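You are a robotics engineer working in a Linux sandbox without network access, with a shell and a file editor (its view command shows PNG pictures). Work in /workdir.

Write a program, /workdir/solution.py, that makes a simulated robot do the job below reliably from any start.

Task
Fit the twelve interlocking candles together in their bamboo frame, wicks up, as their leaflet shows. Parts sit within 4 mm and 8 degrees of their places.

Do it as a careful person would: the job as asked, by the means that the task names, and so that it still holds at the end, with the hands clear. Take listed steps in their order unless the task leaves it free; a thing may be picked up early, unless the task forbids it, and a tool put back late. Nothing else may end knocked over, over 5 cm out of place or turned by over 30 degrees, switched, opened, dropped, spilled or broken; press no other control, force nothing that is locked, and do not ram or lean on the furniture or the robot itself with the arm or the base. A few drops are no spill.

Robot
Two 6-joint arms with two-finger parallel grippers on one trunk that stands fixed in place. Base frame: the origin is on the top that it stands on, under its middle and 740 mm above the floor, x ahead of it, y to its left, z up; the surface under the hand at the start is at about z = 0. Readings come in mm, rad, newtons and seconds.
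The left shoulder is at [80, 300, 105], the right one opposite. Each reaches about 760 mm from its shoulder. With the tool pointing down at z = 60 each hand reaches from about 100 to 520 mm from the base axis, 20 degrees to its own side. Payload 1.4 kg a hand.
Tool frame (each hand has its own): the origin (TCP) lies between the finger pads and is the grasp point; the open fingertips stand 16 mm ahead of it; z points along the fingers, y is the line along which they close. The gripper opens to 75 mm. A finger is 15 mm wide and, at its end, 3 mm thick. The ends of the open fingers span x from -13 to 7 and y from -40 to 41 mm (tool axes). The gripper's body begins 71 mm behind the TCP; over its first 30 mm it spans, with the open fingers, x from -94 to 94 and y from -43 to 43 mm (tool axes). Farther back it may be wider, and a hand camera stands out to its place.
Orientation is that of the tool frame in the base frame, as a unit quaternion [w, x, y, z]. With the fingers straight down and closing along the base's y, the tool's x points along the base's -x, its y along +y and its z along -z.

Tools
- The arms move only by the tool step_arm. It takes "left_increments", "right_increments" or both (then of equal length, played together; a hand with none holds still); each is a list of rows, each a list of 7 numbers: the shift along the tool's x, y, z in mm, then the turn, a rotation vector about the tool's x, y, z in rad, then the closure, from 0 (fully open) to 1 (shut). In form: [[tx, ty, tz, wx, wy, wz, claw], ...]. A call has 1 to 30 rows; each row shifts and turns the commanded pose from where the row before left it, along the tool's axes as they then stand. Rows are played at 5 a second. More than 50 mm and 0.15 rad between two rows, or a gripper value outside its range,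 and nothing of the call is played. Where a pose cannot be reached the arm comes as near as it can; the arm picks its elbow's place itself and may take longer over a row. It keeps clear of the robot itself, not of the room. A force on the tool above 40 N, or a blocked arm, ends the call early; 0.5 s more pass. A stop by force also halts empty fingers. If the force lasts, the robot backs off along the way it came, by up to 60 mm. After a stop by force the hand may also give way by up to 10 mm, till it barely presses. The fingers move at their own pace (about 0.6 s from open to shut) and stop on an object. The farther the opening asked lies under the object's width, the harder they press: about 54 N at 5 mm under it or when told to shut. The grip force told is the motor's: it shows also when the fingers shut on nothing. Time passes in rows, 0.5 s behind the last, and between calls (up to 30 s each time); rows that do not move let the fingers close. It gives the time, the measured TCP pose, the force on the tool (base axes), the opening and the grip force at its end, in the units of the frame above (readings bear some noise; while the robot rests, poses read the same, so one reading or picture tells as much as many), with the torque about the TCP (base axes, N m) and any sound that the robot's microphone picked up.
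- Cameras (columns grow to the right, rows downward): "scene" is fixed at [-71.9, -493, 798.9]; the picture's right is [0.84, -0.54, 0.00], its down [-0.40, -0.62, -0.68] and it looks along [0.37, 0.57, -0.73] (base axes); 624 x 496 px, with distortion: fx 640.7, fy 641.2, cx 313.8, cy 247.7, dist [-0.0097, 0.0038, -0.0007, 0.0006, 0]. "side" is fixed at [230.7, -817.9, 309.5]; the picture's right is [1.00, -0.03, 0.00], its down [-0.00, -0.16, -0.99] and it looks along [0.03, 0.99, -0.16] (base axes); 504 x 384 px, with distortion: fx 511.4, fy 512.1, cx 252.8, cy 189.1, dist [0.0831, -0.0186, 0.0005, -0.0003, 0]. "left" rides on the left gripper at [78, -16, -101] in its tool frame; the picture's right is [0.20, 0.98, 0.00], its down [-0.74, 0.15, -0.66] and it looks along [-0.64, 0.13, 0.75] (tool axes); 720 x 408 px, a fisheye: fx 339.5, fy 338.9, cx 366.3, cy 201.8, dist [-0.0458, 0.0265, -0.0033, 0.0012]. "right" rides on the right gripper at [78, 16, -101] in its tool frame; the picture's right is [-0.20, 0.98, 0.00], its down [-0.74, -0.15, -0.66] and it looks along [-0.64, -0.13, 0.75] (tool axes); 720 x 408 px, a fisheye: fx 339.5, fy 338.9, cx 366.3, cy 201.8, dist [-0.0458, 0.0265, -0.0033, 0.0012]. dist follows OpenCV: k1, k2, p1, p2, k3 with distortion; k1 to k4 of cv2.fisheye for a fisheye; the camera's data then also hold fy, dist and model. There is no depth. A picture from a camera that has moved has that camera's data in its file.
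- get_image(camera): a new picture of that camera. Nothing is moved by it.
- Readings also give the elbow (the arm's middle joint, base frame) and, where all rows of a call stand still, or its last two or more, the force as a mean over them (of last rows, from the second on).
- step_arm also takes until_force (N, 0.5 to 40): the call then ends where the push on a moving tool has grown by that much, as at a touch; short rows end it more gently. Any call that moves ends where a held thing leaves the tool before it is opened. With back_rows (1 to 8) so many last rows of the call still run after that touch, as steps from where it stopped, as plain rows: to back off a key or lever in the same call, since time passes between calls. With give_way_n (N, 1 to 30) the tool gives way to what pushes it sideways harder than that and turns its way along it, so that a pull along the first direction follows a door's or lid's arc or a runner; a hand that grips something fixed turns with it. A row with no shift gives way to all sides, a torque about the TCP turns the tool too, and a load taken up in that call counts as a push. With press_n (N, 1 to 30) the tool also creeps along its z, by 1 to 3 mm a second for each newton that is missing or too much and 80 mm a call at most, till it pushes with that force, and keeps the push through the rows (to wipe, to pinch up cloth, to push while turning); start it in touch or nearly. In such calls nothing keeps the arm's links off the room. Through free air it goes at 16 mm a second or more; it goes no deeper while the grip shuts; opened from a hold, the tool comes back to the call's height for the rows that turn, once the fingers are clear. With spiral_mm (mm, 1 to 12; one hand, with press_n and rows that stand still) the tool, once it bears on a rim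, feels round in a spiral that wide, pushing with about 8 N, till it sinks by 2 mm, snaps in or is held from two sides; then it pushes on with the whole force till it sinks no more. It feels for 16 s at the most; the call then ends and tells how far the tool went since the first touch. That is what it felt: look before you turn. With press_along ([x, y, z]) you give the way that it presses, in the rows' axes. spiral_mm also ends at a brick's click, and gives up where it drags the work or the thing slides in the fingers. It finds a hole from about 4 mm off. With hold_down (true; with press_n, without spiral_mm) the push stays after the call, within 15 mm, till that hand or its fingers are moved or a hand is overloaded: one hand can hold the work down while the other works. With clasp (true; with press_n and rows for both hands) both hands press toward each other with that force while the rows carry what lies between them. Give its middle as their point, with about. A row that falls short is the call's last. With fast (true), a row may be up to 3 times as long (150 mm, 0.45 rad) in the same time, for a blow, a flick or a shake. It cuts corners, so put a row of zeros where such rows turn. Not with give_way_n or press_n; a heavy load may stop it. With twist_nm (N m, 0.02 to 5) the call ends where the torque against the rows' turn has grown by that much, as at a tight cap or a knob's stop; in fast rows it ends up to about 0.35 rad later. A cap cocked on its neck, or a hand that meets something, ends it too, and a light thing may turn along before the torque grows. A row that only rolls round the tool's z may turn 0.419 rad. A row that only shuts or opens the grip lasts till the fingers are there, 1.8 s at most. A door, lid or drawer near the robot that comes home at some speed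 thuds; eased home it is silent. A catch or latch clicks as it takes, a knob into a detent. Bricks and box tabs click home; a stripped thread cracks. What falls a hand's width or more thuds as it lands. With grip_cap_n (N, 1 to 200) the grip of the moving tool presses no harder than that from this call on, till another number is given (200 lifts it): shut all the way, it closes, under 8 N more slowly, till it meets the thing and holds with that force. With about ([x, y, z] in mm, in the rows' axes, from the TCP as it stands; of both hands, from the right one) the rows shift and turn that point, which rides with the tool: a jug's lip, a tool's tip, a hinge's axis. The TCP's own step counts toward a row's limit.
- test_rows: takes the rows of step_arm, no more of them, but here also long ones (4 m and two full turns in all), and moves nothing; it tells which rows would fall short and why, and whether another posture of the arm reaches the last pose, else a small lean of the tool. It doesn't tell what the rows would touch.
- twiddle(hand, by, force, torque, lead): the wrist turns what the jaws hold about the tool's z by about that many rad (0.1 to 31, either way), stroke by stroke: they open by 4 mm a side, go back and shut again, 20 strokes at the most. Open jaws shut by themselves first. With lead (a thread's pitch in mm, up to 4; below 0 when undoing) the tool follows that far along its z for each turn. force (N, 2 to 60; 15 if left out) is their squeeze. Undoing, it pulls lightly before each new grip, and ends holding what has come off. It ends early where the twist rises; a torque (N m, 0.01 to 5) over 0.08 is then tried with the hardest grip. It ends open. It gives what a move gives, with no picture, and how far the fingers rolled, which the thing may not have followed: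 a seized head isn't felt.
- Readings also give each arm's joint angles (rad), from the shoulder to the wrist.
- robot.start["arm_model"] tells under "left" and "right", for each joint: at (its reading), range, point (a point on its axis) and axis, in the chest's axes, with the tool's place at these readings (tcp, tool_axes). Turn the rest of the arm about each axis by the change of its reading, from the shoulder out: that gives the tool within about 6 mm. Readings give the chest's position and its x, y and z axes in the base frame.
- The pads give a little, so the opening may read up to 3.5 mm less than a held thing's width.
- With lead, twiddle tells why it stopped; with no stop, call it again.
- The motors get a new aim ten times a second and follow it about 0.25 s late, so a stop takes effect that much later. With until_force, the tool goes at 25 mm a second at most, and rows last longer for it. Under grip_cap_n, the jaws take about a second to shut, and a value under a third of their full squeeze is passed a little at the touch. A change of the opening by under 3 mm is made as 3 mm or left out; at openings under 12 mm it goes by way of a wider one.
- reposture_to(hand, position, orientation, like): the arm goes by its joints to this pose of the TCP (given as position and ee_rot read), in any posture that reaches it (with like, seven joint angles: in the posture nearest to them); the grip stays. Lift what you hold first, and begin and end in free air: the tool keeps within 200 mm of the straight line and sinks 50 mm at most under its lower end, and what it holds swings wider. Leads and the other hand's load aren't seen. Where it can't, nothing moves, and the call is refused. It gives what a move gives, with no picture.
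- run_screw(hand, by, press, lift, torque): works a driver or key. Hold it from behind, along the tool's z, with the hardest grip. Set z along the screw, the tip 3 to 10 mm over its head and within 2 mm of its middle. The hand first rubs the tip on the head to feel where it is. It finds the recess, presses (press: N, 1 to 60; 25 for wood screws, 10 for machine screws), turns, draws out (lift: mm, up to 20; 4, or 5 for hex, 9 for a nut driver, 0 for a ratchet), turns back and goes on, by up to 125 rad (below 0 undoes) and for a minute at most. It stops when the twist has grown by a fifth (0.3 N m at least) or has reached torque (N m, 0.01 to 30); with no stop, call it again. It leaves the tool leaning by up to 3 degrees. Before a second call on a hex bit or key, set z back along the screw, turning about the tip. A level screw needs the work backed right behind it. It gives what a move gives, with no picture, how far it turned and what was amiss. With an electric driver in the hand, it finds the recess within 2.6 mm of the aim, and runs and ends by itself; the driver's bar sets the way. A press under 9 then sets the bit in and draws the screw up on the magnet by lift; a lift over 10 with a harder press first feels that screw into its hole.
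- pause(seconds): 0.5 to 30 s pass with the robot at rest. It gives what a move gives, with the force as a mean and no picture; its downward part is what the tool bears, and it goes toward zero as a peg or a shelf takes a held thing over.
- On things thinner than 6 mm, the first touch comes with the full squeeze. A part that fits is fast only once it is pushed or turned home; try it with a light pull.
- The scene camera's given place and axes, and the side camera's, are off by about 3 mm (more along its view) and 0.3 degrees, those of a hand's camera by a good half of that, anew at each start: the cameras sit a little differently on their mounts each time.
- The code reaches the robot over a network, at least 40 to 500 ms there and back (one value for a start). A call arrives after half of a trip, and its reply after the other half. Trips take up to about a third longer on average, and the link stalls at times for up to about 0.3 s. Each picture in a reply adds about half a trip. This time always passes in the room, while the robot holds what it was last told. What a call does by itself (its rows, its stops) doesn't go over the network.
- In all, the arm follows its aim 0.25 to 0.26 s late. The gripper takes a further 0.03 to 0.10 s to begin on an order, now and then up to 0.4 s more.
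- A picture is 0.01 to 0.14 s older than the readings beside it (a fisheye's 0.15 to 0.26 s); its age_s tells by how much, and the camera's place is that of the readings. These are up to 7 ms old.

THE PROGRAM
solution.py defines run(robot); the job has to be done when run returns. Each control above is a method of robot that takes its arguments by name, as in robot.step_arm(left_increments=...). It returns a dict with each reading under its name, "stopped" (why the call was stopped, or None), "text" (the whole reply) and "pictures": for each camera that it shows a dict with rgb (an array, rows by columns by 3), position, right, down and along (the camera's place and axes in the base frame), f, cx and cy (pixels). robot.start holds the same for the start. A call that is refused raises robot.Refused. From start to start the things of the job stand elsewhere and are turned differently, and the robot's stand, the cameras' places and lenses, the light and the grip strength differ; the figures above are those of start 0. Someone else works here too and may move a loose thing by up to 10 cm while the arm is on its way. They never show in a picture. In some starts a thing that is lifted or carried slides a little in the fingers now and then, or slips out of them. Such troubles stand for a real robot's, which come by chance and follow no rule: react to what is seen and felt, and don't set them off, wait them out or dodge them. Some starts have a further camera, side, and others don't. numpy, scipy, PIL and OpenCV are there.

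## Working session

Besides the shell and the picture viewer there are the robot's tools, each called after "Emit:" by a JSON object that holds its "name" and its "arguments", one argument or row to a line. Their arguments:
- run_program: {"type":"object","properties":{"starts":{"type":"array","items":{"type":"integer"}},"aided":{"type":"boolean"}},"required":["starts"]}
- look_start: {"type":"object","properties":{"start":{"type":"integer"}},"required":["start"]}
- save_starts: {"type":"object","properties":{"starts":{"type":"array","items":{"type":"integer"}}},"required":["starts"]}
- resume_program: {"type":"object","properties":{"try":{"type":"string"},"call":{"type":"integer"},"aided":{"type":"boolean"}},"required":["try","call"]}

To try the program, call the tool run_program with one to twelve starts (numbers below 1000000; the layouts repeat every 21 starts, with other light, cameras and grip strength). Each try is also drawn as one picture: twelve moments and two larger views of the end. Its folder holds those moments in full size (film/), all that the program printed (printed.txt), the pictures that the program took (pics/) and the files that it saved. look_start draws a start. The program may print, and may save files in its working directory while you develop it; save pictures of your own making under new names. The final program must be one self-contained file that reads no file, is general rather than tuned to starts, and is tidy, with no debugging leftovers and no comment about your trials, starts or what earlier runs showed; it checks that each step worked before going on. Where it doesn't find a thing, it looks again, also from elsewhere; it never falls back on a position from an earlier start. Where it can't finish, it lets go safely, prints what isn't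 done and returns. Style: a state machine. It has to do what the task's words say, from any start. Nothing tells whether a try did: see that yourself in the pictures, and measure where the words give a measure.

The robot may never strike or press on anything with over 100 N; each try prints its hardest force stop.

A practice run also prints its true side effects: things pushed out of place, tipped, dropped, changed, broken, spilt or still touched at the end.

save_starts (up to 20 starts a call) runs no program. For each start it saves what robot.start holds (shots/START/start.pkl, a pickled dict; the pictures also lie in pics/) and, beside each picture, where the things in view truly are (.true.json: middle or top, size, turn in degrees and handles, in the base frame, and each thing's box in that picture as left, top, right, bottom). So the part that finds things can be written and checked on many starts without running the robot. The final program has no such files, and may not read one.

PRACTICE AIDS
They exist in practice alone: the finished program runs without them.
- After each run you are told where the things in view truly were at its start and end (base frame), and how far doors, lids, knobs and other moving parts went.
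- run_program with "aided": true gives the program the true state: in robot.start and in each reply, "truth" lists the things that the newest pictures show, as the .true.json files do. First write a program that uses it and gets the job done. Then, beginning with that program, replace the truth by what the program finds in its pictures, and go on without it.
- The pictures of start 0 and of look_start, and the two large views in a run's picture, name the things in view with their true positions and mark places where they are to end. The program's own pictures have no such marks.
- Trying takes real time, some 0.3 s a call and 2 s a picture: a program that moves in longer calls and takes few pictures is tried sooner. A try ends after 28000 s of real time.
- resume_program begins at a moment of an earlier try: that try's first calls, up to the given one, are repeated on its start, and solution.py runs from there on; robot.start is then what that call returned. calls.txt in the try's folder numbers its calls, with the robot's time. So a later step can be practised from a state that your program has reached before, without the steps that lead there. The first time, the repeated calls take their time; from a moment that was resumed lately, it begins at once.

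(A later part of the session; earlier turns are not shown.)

```bash
cd /workdir && cat src/i_job.py
```

```text
# ---------------------------------------------------------------- the job

# Joint readings from which the hand cameras see the whole table.
SURVEY = {
    "left": [(0.85, 0.55, 1.1, 1.45, 2.2, -1.6), (0.75, -0.15, 2.15, 1.45, 2.3, -1.8),
             (0.3, 0.05, 1.75, 1.45, 2.2, -1.65), (0.25, 0.05, 1.8, 1.45, 2.05, -1.0),
             (-0.1, 0.15, 1.7, 1.45, 0.85, 1.25), (0.85, 0.3, 1.5, 1.45, 0.8, 0.75)],
    "right": [(0.6, 0.35, 1.3, 1.45, 1.0, 1.0), (0.25, 0.05, 1.6, 1.45, 1.1, 1.2),
              (0.2, -0.15, 1.9, 1.45, 0.95, 1.7), (-0.15, 0.1, 1.4, 1.45, 1.15, 1.75)],
}
SEARCH_POINTS = level_grid((150, 300, 450), (-120, 40, 200, 360), HEIGHT / 2).reshape(-1, 3)
ENTRY_HEIGHTS = HEIGHT + np.r_[np.arange(2.5, -3, -0.7), -4, -5.5, -7]
WALL_HEIGHT = FRAME_HEIGHT - FRAME_FLOOR


def misfit(first, second):
    """How far apart two poses of a candle put the corners of its foot, seen from above."""
    corners = [(x, y, 0.0) for x in (-HALF, HALF) for y in (-HALF, HALF)]
    return np.linalg.norm((apply(first, corners) - apply(second, corners))[:, :2], axis=1).max()


def steps(start, end, size):
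    """Even steps of at most this size that lead from the start to the end."""
    return np.linspace(start, end, 2 + int(abs(end - start) / size))[1:]


class GiveUp(Exception):
    """The job can't be finished."""


class Job:
    """The state machine: each state is a method that returns the next state.

    When all goes well: survey, then for each candle choose, approach, grip, carry, align, insert, release and
    check, and at last inspect, finish and report. The other states put right what these find amiss.

    hold is the pose of the plan's candle in the tool's axes, while the hand has it. doubted are the placed
    candles that have to be looked at again."""

    def __init__(self, robot):
        self.robot = robot
        self.arms = [Arm(robot, side) for side in PARKED]
        self.world = Map(self.arms)
        self.planner = self.plan = self.candle = self.hold = self.failure = None
        self.table_views, self.footprints, self.last_seen = [], {}, {}
        self.tries, self.felt_heights, self.doubted = collections.Counter(), {}, []

    def run(self):
        state = self.survey
        while state:
            try:
                state = self.recover() if self.has_dropped() else state()
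            except Stopped as stop:
                print(f"A move ended early: {stop}")
                state = self.recover
            except GiveUp as reason:
                self.failure = self.failure or str(reason)
                state = self.abandon

    # ------------------------------------------------------------ helpers

    def count(self, what, limit):
        """Counts a try at something for the present candle, and gives up beyond the limit."""
        self.tries[what, self.candle] += 1
        if self.tries[what, self.candle] > limit:
            raise GiveUp(f"too many tries to {what} the {self.candle.name} candle")
        return self.tries[what, self.candle]

    def has_dropped(self):
        return self.hold is not None and self.arm.width < GRIP_WIDTH / 2

    def picture(self, arm):
        reply = self.robot.get_image(camera=arm.side)
        return arm.view_of(reply["pictures"][arm.side])

    def look(self, in_slot=False):
        """Takes a picture with the working hand and learns from it. Gives the view and the names of what was seen.

        With in_slot, the present candle is taken to be about its place in the frame, and is left for the caller."""
        arm, view = self.arm, self.picture(self.arm)
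        tool, held = view.pose @ inverse(arm.lens), []
        if self.hold is not None:
            hold = find_held(view, self.candle, tool, self.hold)
            if hold is not None:
                self.hold, held = hold, [self.candle.name]
        aside = inverse(tool) @ self.world.seat(self.candle) if in_slot else self.hold
        return view, held + self.world.absorb(arm, arm.measured, view, [] if aside is None else [self.candle.at(aside)])

    def sighting(self, view, candle):
        """The pose in which the view shows the candle in or over its place, unless the fingers felt that empty."""
        return self.world.sighting(view, candle) if self.felt_heights.get(candle, 0.0) > -2.2 else None

    def shows_frame(self, view):
        """Whether the view, past the candle in hand, shows the frame and the candles in it where the map has them."""
        held = self.candle.at(view.pose @ inverse(self.arm.lens) @ self.hold)
        share = agreement(view, [self.world.frame, *self.world.inside()], [held, *self.world.outside()])
        return share > 0.68 - 0.04 * self.tries["find the frame for", self.candle]

    def go(self, angles, opening):
        """Takes the working arm to these joint angles by a clear way."""
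        load = None if self.hold is None else apply(self.hold, self.candle.shape.points[::8])
        way = self.planner.route(self.arm, angles, opening, load)
        if way is None:
            raise Stopped("no clear way")
        self.arm.settle(way, opening if self.hold is None else None)

    def hover(self, tool, height):
        """Brings the tool from close by to rest at this height over a pose."""
        self.arm.settle([self.arm.reach(raised(tool, height))])

    def rise(self, by):
        self.arm.glide(self.arm.tool(), steps(0, by, 8))

    def use(self, arm):
        """Makes this arm the working one, and parks the other."""
        if arm is not self.arm and np.abs(self.arm.angles() - PARKED[self.arm.side]).max() > 0.15:
            self.go(PARKED[self.arm.side], APPROACH_OPENING)
        self.arm = arm

    def look_round(self, point, count, in_slot=False):
        """Looks at the point from up to so many sides. Yields each view with the names of what was seen."""
        arms = [self.arm] + [arm for arm in self.arms if arm is not self.arm and self.hold is None]
        for arm, angles in itertools.islice(self.planner.lookouts(point, arms), count):
            self.use(arm)
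            self.go(angles, FULL_OPENING)
            yield self.look(in_slot)

    def map_room(self):
        """Maps what is in the way, anew whenever a part was found for the first time."""
        new = {body: body.at(body.pose) for body in self.world.known() if body not in self.footprints}
        if new or self.planner is None:
            self.footprints.update(new)
            self.planner = Planner(self.world, Room(self.table_views, self.footprints.values(), self.arms))

    def lose(self, body, near, tumbled=False):
        self.last_seen[body] = np.r_[near[:2], HEIGHT / 2]
        body.pose, body.told_from, body.tumbled = None, math.inf, tumbled

    def note_failure(self):
        if self.plan:
            self.planner.failed.add(self.plan[:3])

    def pinch(self, tool, height):
        """Goes down from this height to the pose and shuts the fingers. Tells whether they hold the candle."""
        arm, opening = self.arm, self.arm.width
        if arm.glide(tool, steps(height, 0, 3 if self.candle.tumbled else 6)) < 5:
            arm.set_opening(0)
            if -4 < arm.width - GRIP_WIDTH < 2 + 0.3 * abs(self.plan.pinch.lean):
                self.hold, self.candle.pose = between_pads(inverse(arm.tool()) @ self.candle.pose), None
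                return True
            arm.set_opening(opening)
        arm.glide(tool, steps(0, height, 8))
        return False

    def entry_tool(self):
        return self.world.entry(self.candle) @ inverse(self.hold)

    def is_held_up(self, tool, heights, above, beside):
        """Glides down through the heights. Tells whether the tool ends by more than this above or beside its aim."""
        return self.arm.glide(tool, heights) > above or np.linalg.norm((self.arm.tool() - tool)[:2, 3]) > beside

    def is_seated(self, candle, where):
        """Whether a candle that is seen at this pose stands on the frame's floor.

        A dark one merges with the gaps round it and looks higher than it is, so the fingertips have the last word."""
        rise, tilt = (13.0, 7 * DEG) if self.felt_heights.get(candle, math.inf) < 2.8 else (2.2, 4 * DEG)
        return where[2, 3] < FRAME_FLOOR + rise and tilt_of(where) < tilt

    def judge(self, view, where, expected=True):
        """The state that follows when the view shows the present candle at this pose in or over its place.

        One that wasn't expected there has to be felt as well."""
        if self.is_seated(self.candle, where) and (expected or self.candle in self.felt_heights):
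            self.world.admit(view, self.candle, where)
            self.doubted = self.world.inside() if len(self.world.placed) == len(ORDER) else self.doubted
            return self.choose
        self.count("seat", 8)
        self.candle.pose, self.plan = where, self.planner.reach_in(self.candle, self.plan)
        self.candle.tumbled = False
        if self.plan is None:
            raise GiveUp(f"no hand reaches the {self.candle.name} candle in the frame")
        self.use(self.plan.arm)
        if self.candle not in self.felt_heights:
            return self.press if where[2, 3] < FRAME_FLOOR + 9 else self.regrip
        top = apply(where, HEIGHT * UP)
        level = FRAME_FLOOR + HEIGHT + self.felt_heights.pop(self.candle)
        self.candle.pose = pose(view.on_level(view.project(top), level)[0] - top) @ where
        return self.regrip

    # ------------------------------------------------------------ states

    def survey(self):
        """Looks over the whole table, and maps the parts and what else is in the way."""
        for arm in self.arms:
            arm.calibrate(self.robot.start["pictures"][arm.side])
        shots = []
        for arm in self.arms[::-1]:
            with contextlib.suppress(Stopped):
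                arm.move([PARKED[arm.side]], opening=0)
        for arm in self.arms:
            for angles in [*SURVEY[arm.side], PARKED[arm.side]]:
                with contextlib.suppress(Stopped):
                    arm.settle([np.array(angles)])
                    if angles is not PARKED[arm.side]:
                        shots.append((arm, arm.measured, self.picture(arm)))
        for _ in range(2):
            self.world.covariance *= 2
            for shot in shots:
                self.world.absorb(*shot)
        self.table_views, frame = [view for _, _, view in shots], self.world.frame
        if frame.pose is not None and sum(grain_side(view, frame) for view in self.table_views) < 0:
            frame.pose = frame.pose @ turn("z", math.pi)
        return self.choose

    def choose(self):
        """Takes up a lost or tumbled candle, or else the leaflet's next, and plans the hand and the grip for it."""
        self.map_room()
        due = [self.world.candles[name] for name in ORDER if name not in self.world.placed]
        if self.failure or not (due or self.doubted):
            return self.finish
        astray = [candle for candle in due if candle.pose is None] + [candle for candle in due if candle.tumbled]
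        if self.doubted and not astray and self.world.frame.pose is not None:
            return self.inspect
        self.candle, self.plan = (astray + due + self.doubted)[0], None
        self.count("take", 20)
        if self.candle.pose is None or self.world.frame.pose is None:
            return self.search
        plan = self.planner.choose(self.candle, self.arm)
        if plan is None:
            self.count("plan for", 3)
            self.planner.failed.clear()
            self.lose(self.candle, self.candle.middle(), self.candle.tumbled)
            return self.search
        self.use(plan.arm)
        self.candle, self.plan = plan.candle, plan
        return self.approach

    def search(self):
        """Looks for the frame or the candle: round where it was last seen, then all over the table."""
        body = self.candle if self.world.frame.pose is not None else self.world.frame
        self.count("find", 12)
        near = self.last_seen.get(body, SEARCH_POINTS.mean(axis=0))
        points = sorted(SEARCH_POINTS, key=lambda point: np.linalg.norm(point - near))
        views, guesses = collections.deque(maxlen=3), collections.deque(maxlen=3)
        for point, count in [(near, 4)] + [(point, 2) for point in points]:
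            for view, _ in self.look_round(point, count):
                if body is self.candle and body.pose is None:
                    where = self.sighting(view, body)
                    if where is not None:
                        return self.judge(view, where, expected=False)
                    views.append(view)
                    guesses.append(list(self.world.guesses(view, body, self.planner.room.open)))
                    if len(views) > 1:
                        self.world.adopt_tumbled(views, body, sum(guesses, []))
                if body.pose is not None:
                    return self.choose if self.hold is None else self.carry
        raise GiveUp(f"the {body.name} part is not to be found")

    def approach(self):
        """Brings the open hand over the candle, and makes sure that it is there, turned as believed, and free."""
        arm, candle, grip, opening = self.arm, self.candle, self.plan.grip, self.plan.pinch.opening
        self.go(arm.reach(raised(candle.pose @ grip, PICK_RISE)), opening)
        candle.told_from = math.inf
        for _ in range(3):
            if candle.name not in self.look()[1]:
                self.note_failure()
                self.lose(candle, (arm.tool() @ inverse(grip))[:3, 3], candle.tumbled or self.count("see", 12) > 1)
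                return self.choose
            off = misfit(arm.tool() @ inverse(grip), raised(candle.pose, PICK_RISE))
            if off > 15 or self.planner.pick_merit(arm, candle.pose @ grip, self.world.others(candle), opening) < -2.5:
                break
            self.hover(candle.pose @ grip, PICK_RISE)
            if off < (3 if candle.tumbled else 5):
                return self.grip
        return self.choose

    def grip(self):
        """Pinches the candle and lifts it."""
        tool = self.candle.pose @ self.plan.grip
        if not self.pinch(tool, PICK_RISE):
            if self.count("pinch", 12) % 2 == 0:
                self.note_failure()
            return self.choose
        self.arm.glide(tool, steps(0, PICK_RISE, 8))
        return self.carry

    def carry(self):
        """Takes the candle to over its place in the frame, or to over the spot on the table."""
        if self.plan.spot is None:
            self.go(self.arm.reach(raised(self.entry_tool(), ARRIVAL_RISE), 0.05), GRIP_WIDTH)
            return self.align
        self.go(self.arm.reach(raised(self.plan.spot @ self.plan.grip, PICK_RISE)), GRIP_WIDTH)
        return self.set_down

    def align(self):
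        """Holds the candle exactly over its place, by what the hand's camera shows of both."""
        arm, candle = self.arm, self.candle
        for attempt in range(5):
            view, seen = self.look()
            if not self.shows_frame(view):
                self.count("find the frame for", 6)
                for body in [self.world.frame, *self.world.inside()]:
                    self.lose(body, body.middle())
                return self.search
            tool = self.entry_tool()
            if candle.name not in seen or self.planner.insertion_merit(arm, tool, self.world.known()) < -2.5:
                self.note_failure()
                return self.put_aside
            off = misfit(arm.tool() @ self.hold, tool @ self.hold)
            if off > 15:
                self.count("follow the frame with", 6)
                return self.carry
            self.hover(tool, SLOT_RISE)
            if off < 2.5 and attempt:
                break
        if misfit(arm.tool() @ self.hold, tool @ self.hold) > 0.8:
            self.hover(tool, SLOT_RISE)
        return self.insert

    def insert(self):
        """Lowers the candle between its neighbours, then clear of the frame's wall as far as the fingers can follow."""
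        arm, candle, tool = self.arm, self.candle, self.entry_tool()
        height = WALL_HEIGHT + 7
        if (self.is_held_up(tool, ENTRY_HEIGHTS, 2.5, 2.8)
                or self.is_held_up(tool, steps(ENTRY_HEIGHTS[-1], height, 2.5), 3.2, 3.5)):
            return self.back_out
        for inward in np.array([1.0, 2.0, 2.8]) + 0.5 * min(self.tries["seat", candle], 3):
            tool = self.world.seat(candle, inward) @ inverse(self.hold)
            last = self.planner.release_rise(arm, tool, self.world.known())
            past_wall = max(last, WALL_HEIGHT - 5)
            if arm.glide(tool, steps(height, past_wall, 2.5)) < 3:
                if last < past_wall:
                    arm.glide(tool, steps(past_wall, last, 3))
                return self.release
            height = past_wall + 9
            arm.glide(tool, [height])
        return self.back_out

    def back_out(self):
        """Lifts a candle that doesn't go down, to aim it afresh; if that doesn't help, to take it in another way."""
        tool = self.arm.tool()
        height = (tool @ self.hold)[2, 3] - FRAME_FLOOR
        self.arm.glide(tool, steps(0, ARRIVAL_RISE - height, 5))
        self.world.allow_for_jostling()
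        self.doubted = self.world.inside()
        if self.count("insert", 12) % 3 == 0:
            self.note_failure()
            return self.put_aside
        self.hover(tool, ARRIVAL_RISE - height)
        return self.align

    def release(self):
        """Lets the candle go in the frame, and rises to where the camera shows it."""
        arm, tool = self.arm, self.world.seat(self.candle) @ inverse(self.hold)
        self.hold = None
        self.felt_heights.pop(self.candle, None)
        arm.set_opening(RELEASE_OPENING)
        self.rise(tool[2, 3] + SLOT_RISE - arm.tool()[2, 3])
        self.world.allow_for_jostling()
        arm.settle([arm.reach(raised(tool, SLOT_RISE))], APPROACH_OPENING + 10)
        return self.check

    def check(self):
        """Makes sure that the candle has gone all the way down in its place, and that the others are in theirs."""
        middle = self.world.seat(self.candle)[:3, 3] + HEIGHT * UP
        self.lose(self.candle, middle, tumbled=True)
        for view, seen in itertools.chain([self.look(in_slot=True)], self.look_round(middle, 2, in_slot=True)):
            where = self.sighting(view, self.candle)
            if where is not None:
                self.doubted += [other for other in self.world.inside() if other.name not in seen
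                                 and shows_whole(view, other, [self.candle.at(where)])
                                 and self.sighting(view, other) is None]
                return self.judge(view, where)
        self.doubted = self.world.inside()
        return self.choose

    def press(self):
        """Pushes down a candle that seems high, with a fingertip on each side of its wick, and feels its height."""
        arm, candle, seat = self.arm, self.candle, self.world.seat(self.candle)
        tool = seat @ self.plan.grip
        tool[:3, 3] += apply(seat, HEIGHT * UP) - apply(tool, (1, 0, FINGER_TIP))
        self.go(arm.reach(raised(tool, PICK_RISE)), 12.0)
        for start, end in ((PICK_RISE, 8), (8, 2), (2, -4)):
            heights = np.r_[steps(start, end + 6, 5), steps(end + 6, end, 1.5), end]
            self.felt_heights[candle] = end + arm.glide(tool, heights)
            if self.felt_heights[candle] > end + 7:
                break
        arm.glide(tool, steps(end, PICK_RISE, 8))
        self.world.allow_for_jostling()
        arm.settle([arm.reach(raised(tool, PICK_RISE))], APPROACH_OPENING + 10)
        return self.check

    def regrip(self):
        """Takes hold again of a candle that has stayed up in its place."""
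        arm, where = self.arm, self.candle.pose
        tool = flat_pose(*self.candle.middle()[:2], yaw_of(where), FRAME_FLOOR) @ self.plan.grip
        least = self.planner.release_rise(arm, tool, self.world.others(self.candle))
        tool = raised(tool, max(where[2, 3] - FRAME_FLOOR, least))
        self.go(arm.reach(raised(tool, PICK_RISE)), APPROACH_OPENING)
        return self.back_out if self.pinch(tool, PICK_RISE) else self.press

    def put_aside(self):
        """Plans to stand the candle in hand on the table."""
        plan = self.planner.put_aside(self.plan, self.hold, self.arm.tool()[:3, 3])
        if plan is None:
            raise GiveUp(f"no room to set the {self.candle.name} candle down")
        self.count("put aside", 8)
        self.plan = plan
        return self.carry

    def set_down(self):
        """Lets the candle go on a free spot, to take it again in a better way."""
        arm, candle, plan = self.arm, self.candle, self.plan
        unsure = candle.name not in self.look()[1] and not plan.pinch.lean
        tool, load = plan.spot @ plan.grip, apply(self.hold, candle.shape.points)
        lowest = apply(tool, load)[:, 2].min()
        slack = self.planner.slack(arm, arm.reach(raised(tool, 3 - lowest)), plan.release_opening, self.world.known(),
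                                   load[::8])
        if slack < -2.5 or tilt_of(tool @ self.hold @ inverse(plan.spot)) > (abs(plan.pinch.lean) + 10) * DEG:
            return self.put_aside
        stages = steps(PICK_RISE, 13 - lowest, 6), np.array([8, 4, 2, 0, -1]) - lowest
        if any(arm.glide(tool, heights) > 7 for heights in stages):
            arm.glide(tool, steps(15, PICK_RISE + 20, 8))
            return self.put_aside
        where, self.hold = candle.at(arm.tool() @ self.hold), None
        self.lose(candle, where.middle(), tumbled=plan.tips_over or unsure)
        if not candle.tumbled:
            self.world.put(candle, flat_pose(*where.middle()[:2], yaw_of(where.pose)), 5.0, 4 * DEG)
        arm.set_opening(plan.release_opening)
        arm.glide(tool, steps(0, PICK_RISE, 8))
        return self.choose

    def recover(self):
        """After a move that ended early: feels whether the candle is still in the hand, gets clear and goes on."""
        arm = self.arm
        self.tries["stop"] += 1
        with contextlib.suppress(Stopped):
            arm.play_rows([arm.command] * 3)
        if self.has_dropped():
            print(f"The {self.candle.name} candle has slipped out of the hand.")
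            self.lose(self.candle, arm.tool()[:3, 3], tumbled=True)
            self.hold = None
        else:
            self.note_failure()
        if self.tries["stop"] > 40:
            self.failure = self.failure or "too many moves ended early"
            return self.report if self.tries["stop"] > 45 else self.abandon
        if self.world.frame.pose is not None and self.world.frame.distance(arm.tool()[:3, 3]) < 120:
            self.doubted = self.world.inside()
        with contextlib.suppress(Stopped):
            self.rise(max(0.0, 90 - arm.tool()[2, 3]))
        self.world.allow_for_jostling()
        return self.choose if self.hold is None else self.put_aside

    def inspect(self):
        """Looks at the doubted candles from several sides, and takes up again those that aren't seen to be seated."""
        sights = dict.fromkeys(self.doubted)
        for view, _ in self.look_round(np.mean([candle.middle() for candle in sights], axis=0), 4):
            for candle in list(sights):
                where = self.sighting(view, candle)
                if where is not None:
                    sights[candle] = (view, where)
                    if self.is_seated(candle, where):
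                        del sights[candle]
            if not sights:
                break
        self.doubted = []
        for self.candle in sights:
            self.count("inspect", 4)
            self.world.placed.remove(self.candle.name)
            self.lose(self.candle, self.candle.middle(), tumbled=True)
        self.plan = None
        return self.judge(*sights[self.candle]) if sights.get(self.candle) else self.choose

    def abandon(self):
        """Gets rid of a candle that is still in the hand: on a free spot, or else on whatever is under it."""
        self.tries["abandon"] += 1
        if self.hold is not None and self.tries["abandon"] == 1:
            return self.put_aside
        if self.hold is not None:
            tool = self.arm.tool()
            for depth in np.arange(8, tool[2, 3], 8):
                if self.arm.glide(tool, [4 - depth, -depth]) > 4:
                    break
            self.hold = None
            self.arm.set_opening(APPROACH_OPENING)
            self.rise(PICK_RISE)
        return self.finish

    def finish(self):
        """Takes the hand away from the work."""
        self.plan = None
        self.go(PARKED[self.arm.side], APPROACH_OPENING)
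        return self.report

    def report(self):
        missing = [name for name in ORDER if name not in self.world.placed]
        if missing:
            print(f"Not done ({self.failure}). Not in the frame: {', '.join(missing)}.")
        else:
            print("All twelve candles stand in the frame.")
        return None


def run(robot):
    Job(robot).run()
```

```bash
cd /workdir && cat src/a_head.py src/d_arm.py
```

```text
"""Fits twelve interlocking candles into their bamboo frame, in the leaflet's order.

Lengths are in mm and angles in rad. A pose is a 4 x 4 matrix. The joints' readings are only
good to some degrees, so every fine move is steered by fitting the known outlines of the
frame and the candles to the pictures of the hand cameras.
"""
import collections
import contextlib
import copy
import functools
import itertools
import math

import cv2
import numpy as np
from scipy import ndimage
from scipy.linalg import block_diag

DEG = math.pi / 180
UP = np.array([0.0, 0.0, 1.0])


# ---------------------------------------------------------------- poses

def rotation(vector):
    return cv2.Rodrigues(np.asarray(vector, float))[0]


def rotation_vector(matrix):
    skew = np.array([matrix[2, 1] - matrix[1, 2], matrix[0, 2] - matrix[2, 0], matrix[1, 0] - matrix[0, 1]]) / 2
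    sine, cosine = np.linalg.norm(skew), (np.trace(matrix) - 1) / 2
    if cosine < -0.99:
        return cv2.Rodrigues(np.ascontiguousarray(matrix))[0].ravel()
    return skew * (math.atan2(sine, cosine) / sine if sine > 1e-9 else 1.0)


def pose(position=(0, 0, 0), axes=None):
    result = np.eye(4)
    result[:3, 3] = position
    if axes is not None:
        u, _, vt = np.linalg.svd(axes)
        result[:3, :3] = u @ vt
    return result


def turn(axis, angle):
    result = np.eye(4)
    result[:3, :3] = rotation(np.eye(3)["xyz".index(axis)] * angle)
    return result


def flat_pose(x, y, yaw, z=0.0):
    return pose((x, y, z)) @ turn("z", yaw)


def inverse(p):
    result = np.eye(4)
    result[:3, :3] = p[:3, :3].T
    result[:3, 3] = -p[:3, :3].T @ p[:3, 3]
    return result


def apply(p, points):
    return np.asarray(points, float) @ p[:3, :3].T + p[:3, 3]


def nudged(p, step):
    """The pose shifted by step[:3] and turned about its own origin by step[3:], both in base axes."""
    result = p.copy()
    result[:3, :3] = rotation(step[3:]) @ p[:3, :3]
    result[:3, 3] += step[:3]
    return result


def difference(to, start):
    """The step that nudges start onto to."""
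    return np.r_[to[:3, 3] - start[:3, 3], rotation_vector(to[:3, :3] @ start[:3, :3].T)]


def raised(p, height):
    return pose((0, 0, height)) @ p


def yaw_of(p):
    return math.atan2(p[1, 0] - p[0, 1], p[0, 0] + p[1, 1])


def tilt_of(p):
    return math.acos(np.clip(p[2, 2], -1, 1))


def unit(vectors):
    return vectors / (np.linalg.norm(vectors, axis=-1, keepdims=True) + 1e-12)


# ---------------------------------------------------------------- the arms

JOINTS = [0, 1, 3, 4, 5, 6]
UPRIGHT = np.array([0.0, 0.4, 1.3, math.pi - 1.7, math.pi / 2, 0.0])
TOOL_DOWN = turn("y", math.pi)
FULL_OPENING = 75.0


def hinge(point, axis, angle):
    result = np.eye(4)
    i, j = (axis + 1) % 3, (axis + 2) % 3
    result[i, i] = result[j, j] = math.cos(angle)
    result[j, i] = math.sin(angle)
    result[i, j] = -result[j, i]
    result[:3, 3] = point - result[:3, :3] @ point
    return result


def ball_chain(a, b, count, radius):
    return np.c_[np.linspace(a, b, count), np.full(count, radius)]


def moved_balls(p, balls):
    return np.c_[apply(p, balls[:, :3]), balls[:, 3]]


@functools.lru_cache(maxsize=None)
def hand_balls(side, opening):
    """Balls (x, y, z, radius) that cover the hand, in the tool's axes."""
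    camera = -17 if side == "left" else 17
    chains = [ball_chain((-44, 0, -190), (-44, 0, -110), 4, 36),
              ball_chain((0, camera / 3, -118), (60, camera, -115), 4, 10),
              [(86, camera, -111, 20)], *(ball_chain((-78, y, -86), (-10, y, -86), 3, 20) for y in (-30, 0, 30))]
    for z in (*np.linspace(FINGER_TIP, -11.5, 10), -22, -32, -42, -52.7, -70):
        back, thickness = (np.interp(-z, -np.array(FINGER)[:, 0], np.array(FINGER)[:, i]) for i in (1, 2))
        for y in (opening / 2, opening / 2 + thickness):
            chains += [ball_chain((back, sign * y, z), (FINGER_FRONT, sign * y, z), 2 + int(-back / 30), 0)
                       for sign in (-1, 1)]
    return np.vstack(chains)


class Linkage:
    """An arm's ideal geometry, told from the posture UPRIGHT, in which the tool points straight down."""
    AXES = (2, 1, 1, 1, 0, 2)

    def __init__(self, start, side):
        model = start["arm_model"][side]
        moved = pose(start["chest position"], np.array(start["chest axes"], float).T)
        self.limits = np.array(model["range"], float)[JOINTS]
        points, self.signs = [], np.zeros(6)
        for i, joint in enumerate(JOINTS):
            point, axis = np.array(model["point"][joint], float), unit(np.array(model["axis"][joint], float))
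            points.append(apply(moved, point))
            self.signs[i] = np.sign((moved[:3, :3] @ axis)[self.AXES[i]])
            moved = moved @ pose(point, rotation(axis * (UPRIGHT[i] - model["at"][joint]))) @ pose(-point)
        self.points = np.array(points)
        self.points[:, 1] = self.points[0, 1]
        self.points[4:] = (self.points[5, 0], self.points[0, 1], self.points[4, 2])
        self.tool = pose(apply(moved, model["tcp"])) @ TOOL_DOWN
        self.base = self.points[0]
        shoulder, elbow, pitch, wrist = self.points[1:5]
        self.balls = [(1, ball_chain(shoulder, elbow, 7, 42)), (2, ball_chain(elbow + (10, 0, 60), pitch, 7, 40)),
                      (3, ball_chain(wrist + (45, 0, 0), wrist + (78, 0, 0), 2, 42))]

    def links(self, angles):
        """How each link has moved from where it is in the posture UPRIGHT."""
        result, moved = [], np.eye(4)
        for point, axis, angle in zip(self.points, self.AXES, self.signs * (angles - UPRIGHT)):
            moved = moved @ hinge(point, axis, angle)
            result.append(moved)
        return result

    def clipped(self, angles):
        return np.clip(angles, self.limits[:, 0] + 0.004, self.limits[:, 1] - 0.004)

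    def forward(self, angles):
        return self.links(angles)[-1] @ self.tool

    def solve(self, tool):
        """The joint angles for a pose of the tool, whatever the joints' limits; None if it is too far."""
        moved = tool @ inverse(self.tool)
        shoulder, elbow, pitch, wrist = self.points[1:5]
        way = apply(moved, wrist) - self.base
        swing = math.atan2(way[1], way[0])
        moved = hinge(self.base, 2, -swing) @ moved
        lean, side = math.atan2(moved[0, 2], moved[2, 2]), -math.asin(np.clip(moved[1, 2], -1, 1))
        roll = math.atan2(moved[1, 0], moved[1, 1])
        plane = lambda vector: complex(vector[2], vector[0])
        upper, fore = plane(elbow - shoulder), plane(pitch - elbow)
        span = plane(apply(moved, wrist) - shoulder) - plane(wrist - pitch) * np.exp(1j * lean)
        cosine = (abs(span) ** 2 - abs(upper) ** 2 - abs(fore) ** 2) / (2 * abs(upper) * abs(fore))
        if abs(cosine) > 1:
            return None
        bend = math.acos(cosine) - np.angle(fore / upper)
        lift = np.angle(span / (upper + fore * np.exp(1j * bend)))
        return UPRIGHT + self.signs * np.array([swing, lift, bend, lean - lift - bend, side, roll])

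    def twists(self, angles, point):
        """How a pose at this point is nudged by a turn of each joint (6 by 6)."""
        columns = []
        for moved, origin, axis, sign in zip(self.links(angles), self.points, self.AXES, self.signs):
            direction = moved[:3, axis] * sign
            columns.append(np.r_[np.cross(direction, point - apply(moved, origin)), direction])
        return np.array(columns).T


class Stopped(Exception):
    """A move ended early."""


class Arm:
    """One arm, driven by its true joint angles as far as they are known.

    errors holds what the readings miss: six joint offsets, and the shift and the tilt of the arm's foot.
    play is what the last picture showed beyond that. lens is the camera's pose in the tool's axes.
    """
    ERROR_SPREAD = np.r_[np.array([1.2, 1.5, 1.5, 3.0, 3.0, 2.0]) * DEG, 10.0, 10.0, 3.0, 1.0 * DEG, 1.0 * DEG]
    PLAY_SPREAD = np.array([0.2, 0.15, 0.15, 0.2, 0.3, 0.3]) * DEG
    RUN_UP = np.array([0.014, 0.014, 0.024, -0.024, 0.024, 0.03])

    def __init__(self, robot, side):
        self.robot, self.side = robot, side
        self.linkage = Linkage(robot.start, side)
        self.errors, self.play = np.zeros(len(self.ERROR_SPREAD)), np.zeros(6)
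        self.read(robot.start)
        self.command, self.closure = self.measured.copy(), 1 - self.width / FULL_OPENING
        self.lens, self.lag, self.lag_doubt = None, np.zeros(6), 3.0

    def read(self, reply):
        w, *vector = unit(np.array(reply[self.side + "_ee_rot"], float))
        size = np.linalg.norm(vector)
        self.reading = pose(reply[self.side + "_position"], rotation(np.array(vector) / size * 2 * math.atan2(size, w)))
        self.measured = self.linkage.solve(self.reading)
        self.width = float(reply[self.side + "_width"])

    def foot(self):
        """Takes the ideal arm to where it truly stands."""
        base = self.linkage.base
        return pose(base + self.errors[6:9], rotation(np.r_[self.errors[9:11], 0.0])) @ pose(-base)

    def foot_place(self):
        return self.linkage.base[:2] + self.errors[6:8]

    def angles(self):
        return self.measured + self.errors[:6] + self.play

    def tool(self, angles=None):
        return self.foot() @ self.linkage.forward(self.angles() if angles is None else angles)

    def error_slopes(self, angles):
        """How the camera's pose is nudged by each of the errors."""
        eye = (self.tool(angles) @ self.lens)[:3, 3]
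        tilts = [np.r_[np.cross(axis, eye - self.linkage.base), axis] for axis in np.eye(3)[:2]]
        return np.c_[self.linkage.twists(angles, apply(inverse(self.foot()), eye)), np.eye(6)[:, :3], np.array(tilts).T]

    def view_of(self, picture):
        view = View(picture)
        view.pose = self.lens
        view.mask_gripper(self.width)
        view.pose = self.tool() @ self.lens
        return view

    def balls(self, angles, opening):
        """Balls that cover the arm and its hand."""
        links = self.linkage.links(angles)
        parts = [moved_balls(links[link], balls) for link, balls in self.linkage.balls]
        parts.append(moved_balls(links[-1] @ self.linkage.tool, hand_balls(self.side, round(opening))))
        return moved_balls(self.foot(), np.vstack(parts))

    def calibrate(self, picture):
        """Finds the camera's place on the hand from the open fingers in its picture, or else keeps the given one."""
        view = View(picture)
        view.pose = self.lens = inverse(self.reading) @ view.pose
        fingers = Body("fingers", FingersShape(self.width), np.eye(4))
        if Fit(view, [fingers], block_diag(FIXED, spread(2.0, 0.0)), reaches=WIDE).support["fingers"] > 0.5:
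            self.lens = view.pose

    def slack(self, angles):
        """How far the joint that is nearest to its end still is from it."""
        read = angles - self.errors[:6]
        return min((read - self.linkage.limits[:, 0]).min(), (self.linkage.limits[:, 1] - read).min())

    def crowds_foot(self, tool, opening):
        """Whether the robot, which goes by its readings, may find the hand too near to this arm's foot."""
        read = self.linkage.forward(self.solve(tool) - self.errors[:6])
        balls = moved_balls(read, hand_balls(self.side, round(opening)))
        low = balls[balls[:, 2] - balls[:, 3] < 65]
        return bool((np.linalg.norm(low[:, :2] - self.linkage.base[:2], axis=1) - low[:, 3] < 88).any())

    def solve(self, tool, margin=0.03):
        """True joint angles for a pose of the tool, or None if the joints don't allow it."""
        angles = self.linkage.solve(inverse(self.foot()) @ tool)
        return angles if angles is not None and self.slack(angles) >= margin else None

    def solve_leaning(self, tool, margin=0.03):
        """Like solve, but leans the tool outward as far as the wrist needs it."""
        way = tool[:3, 3] - self.linkage.base
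        axis = unit(np.array([way[1], -way[0], 0.0]))
        for lean in np.arange(0, 46, 1.5) * DEG:
            angles = self.solve(nudged(tool, np.r_[0, 0, 0, axis * lean]), margin)
            if angles is not None:
                return angles
        return None

    def reach(self, tool, margin=0.01):
        """Like solve_leaning, but raises Stopped if the pose is out of reach."""
        angles = self.solve_leaning(tool, margin)
        if angles is None:
            raise Stopped("out of reach")
        return angles

    def play_rows(self, commands, opening=None):
        """Plays one row for each set of commanded joint angles; raises Stopped if that ends early."""
        if opening is not None:
            self.closure = float(np.clip(1 - opening / FULL_OPENING, 0, 1))
        for first in range(0, len(commands), 30):
            rows, before = [], self.linkage.forward(self.command)
            for self.command in commands[first:first + 30]:
                after = self.linkage.forward(self.command)
                step = inverse(before) @ after
                rows.append([*map(float, step[:3, 3]), *map(float, rotation_vector(step[:3, :3])), self.closure])
                before = after
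            try:
                reply = self.robot.step_arm(**{self.side + "_increments": rows})
                self.read(reply)
                trouble = reply["stopped"] or next((key for key in reply if "out of reach" in key), None)
            except self.robot.Refused as refusal:
                trouble = f"refused: {refusal}"
            if trouble:
                self.command = self.measured.copy()
                raise Stopped(trouble)

    def rows_through(self, commands, pace):
        """Cuts the way through these commanded joint angles into rows of at most pace mm."""
        rows, before = [], self.command
        for after in commands:
            after, count = self.linkage.clipped(after), 1
            while True:
                part = np.linspace(before, after, count + 1)
                poses = [self.linkage.forward(angles) for angles in part]
                steps = np.array([difference(b, a) for a, b in zip(poses, poses[1:])])
                excess = max(np.linalg.norm(steps[:, :3], axis=1).max() / pace,
                             np.linalg.norm(steps[:, 3:], axis=1).max() / 0.14)
                if excess <= 1:
                    break
                count = max(count + 1, int(count * excess))
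            rows += list(part[1:])
            before = after
        return rows

    def command_for(self, angles):
        """The joint angles to command for the arm to come to these true ones."""
        read = angles - self.errors[:6] - self.play
        command = self.linkage.solve(nudged(self.linkage.forward(read), self.lag))
        return read if command is None else command

    def move(self, way, opening=None):
        """Goes through these true joint angles."""
        self.play_rows(self.rows_through([self.command_for(angles) for angles in way], 45.0), opening)

    def settle(self, way, opening=None):
        """Goes through these true joint angles and comes to rest at the last, as exactly as the arm can.

        Friction makes the joints trail. On average they trail by the same if they arrive from the same side, here
        the one from which they go on when the tool then sinks. Each arrival tells more about that lag."""
        aim, before = self.command_for(way[-1]), self.measured
        rows = self.rows_through([self.command_for(angles) for angles in way[:-1]] + [aim - self.RUN_UP], 45.0)
        self.play_rows(rows + [self.linkage.clipped(aim - share * self.RUN_UP) for share in (1, 0.6, 0.3, 0)], opening)
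        self.lag_doubt += 0.1 + min(4 * np.abs(self.measured - before).max(), 3.0)
        gain = self.lag_doubt / (self.lag_doubt + 1)
        self.lag = self.lag + gain * (difference(self.linkage.forward(self.command), self.reading) - self.lag)
        self.lag_doubt *= 1 - gain

    def glide(self, tool, heights):
        """Takes the tool straight through these heights over a pose. Gives how far above the last it ends."""
        commands = [self.command_for(self.reach(raised(tool, height))) for height in heights]
        self.play_rows(self.rows_through(commands, 40.0))
        return self.tool()[2, 3] - tool[2, 3] - heights[-1]

    def set_opening(self, opening):
        self.play_rows([self.command], opening)
```

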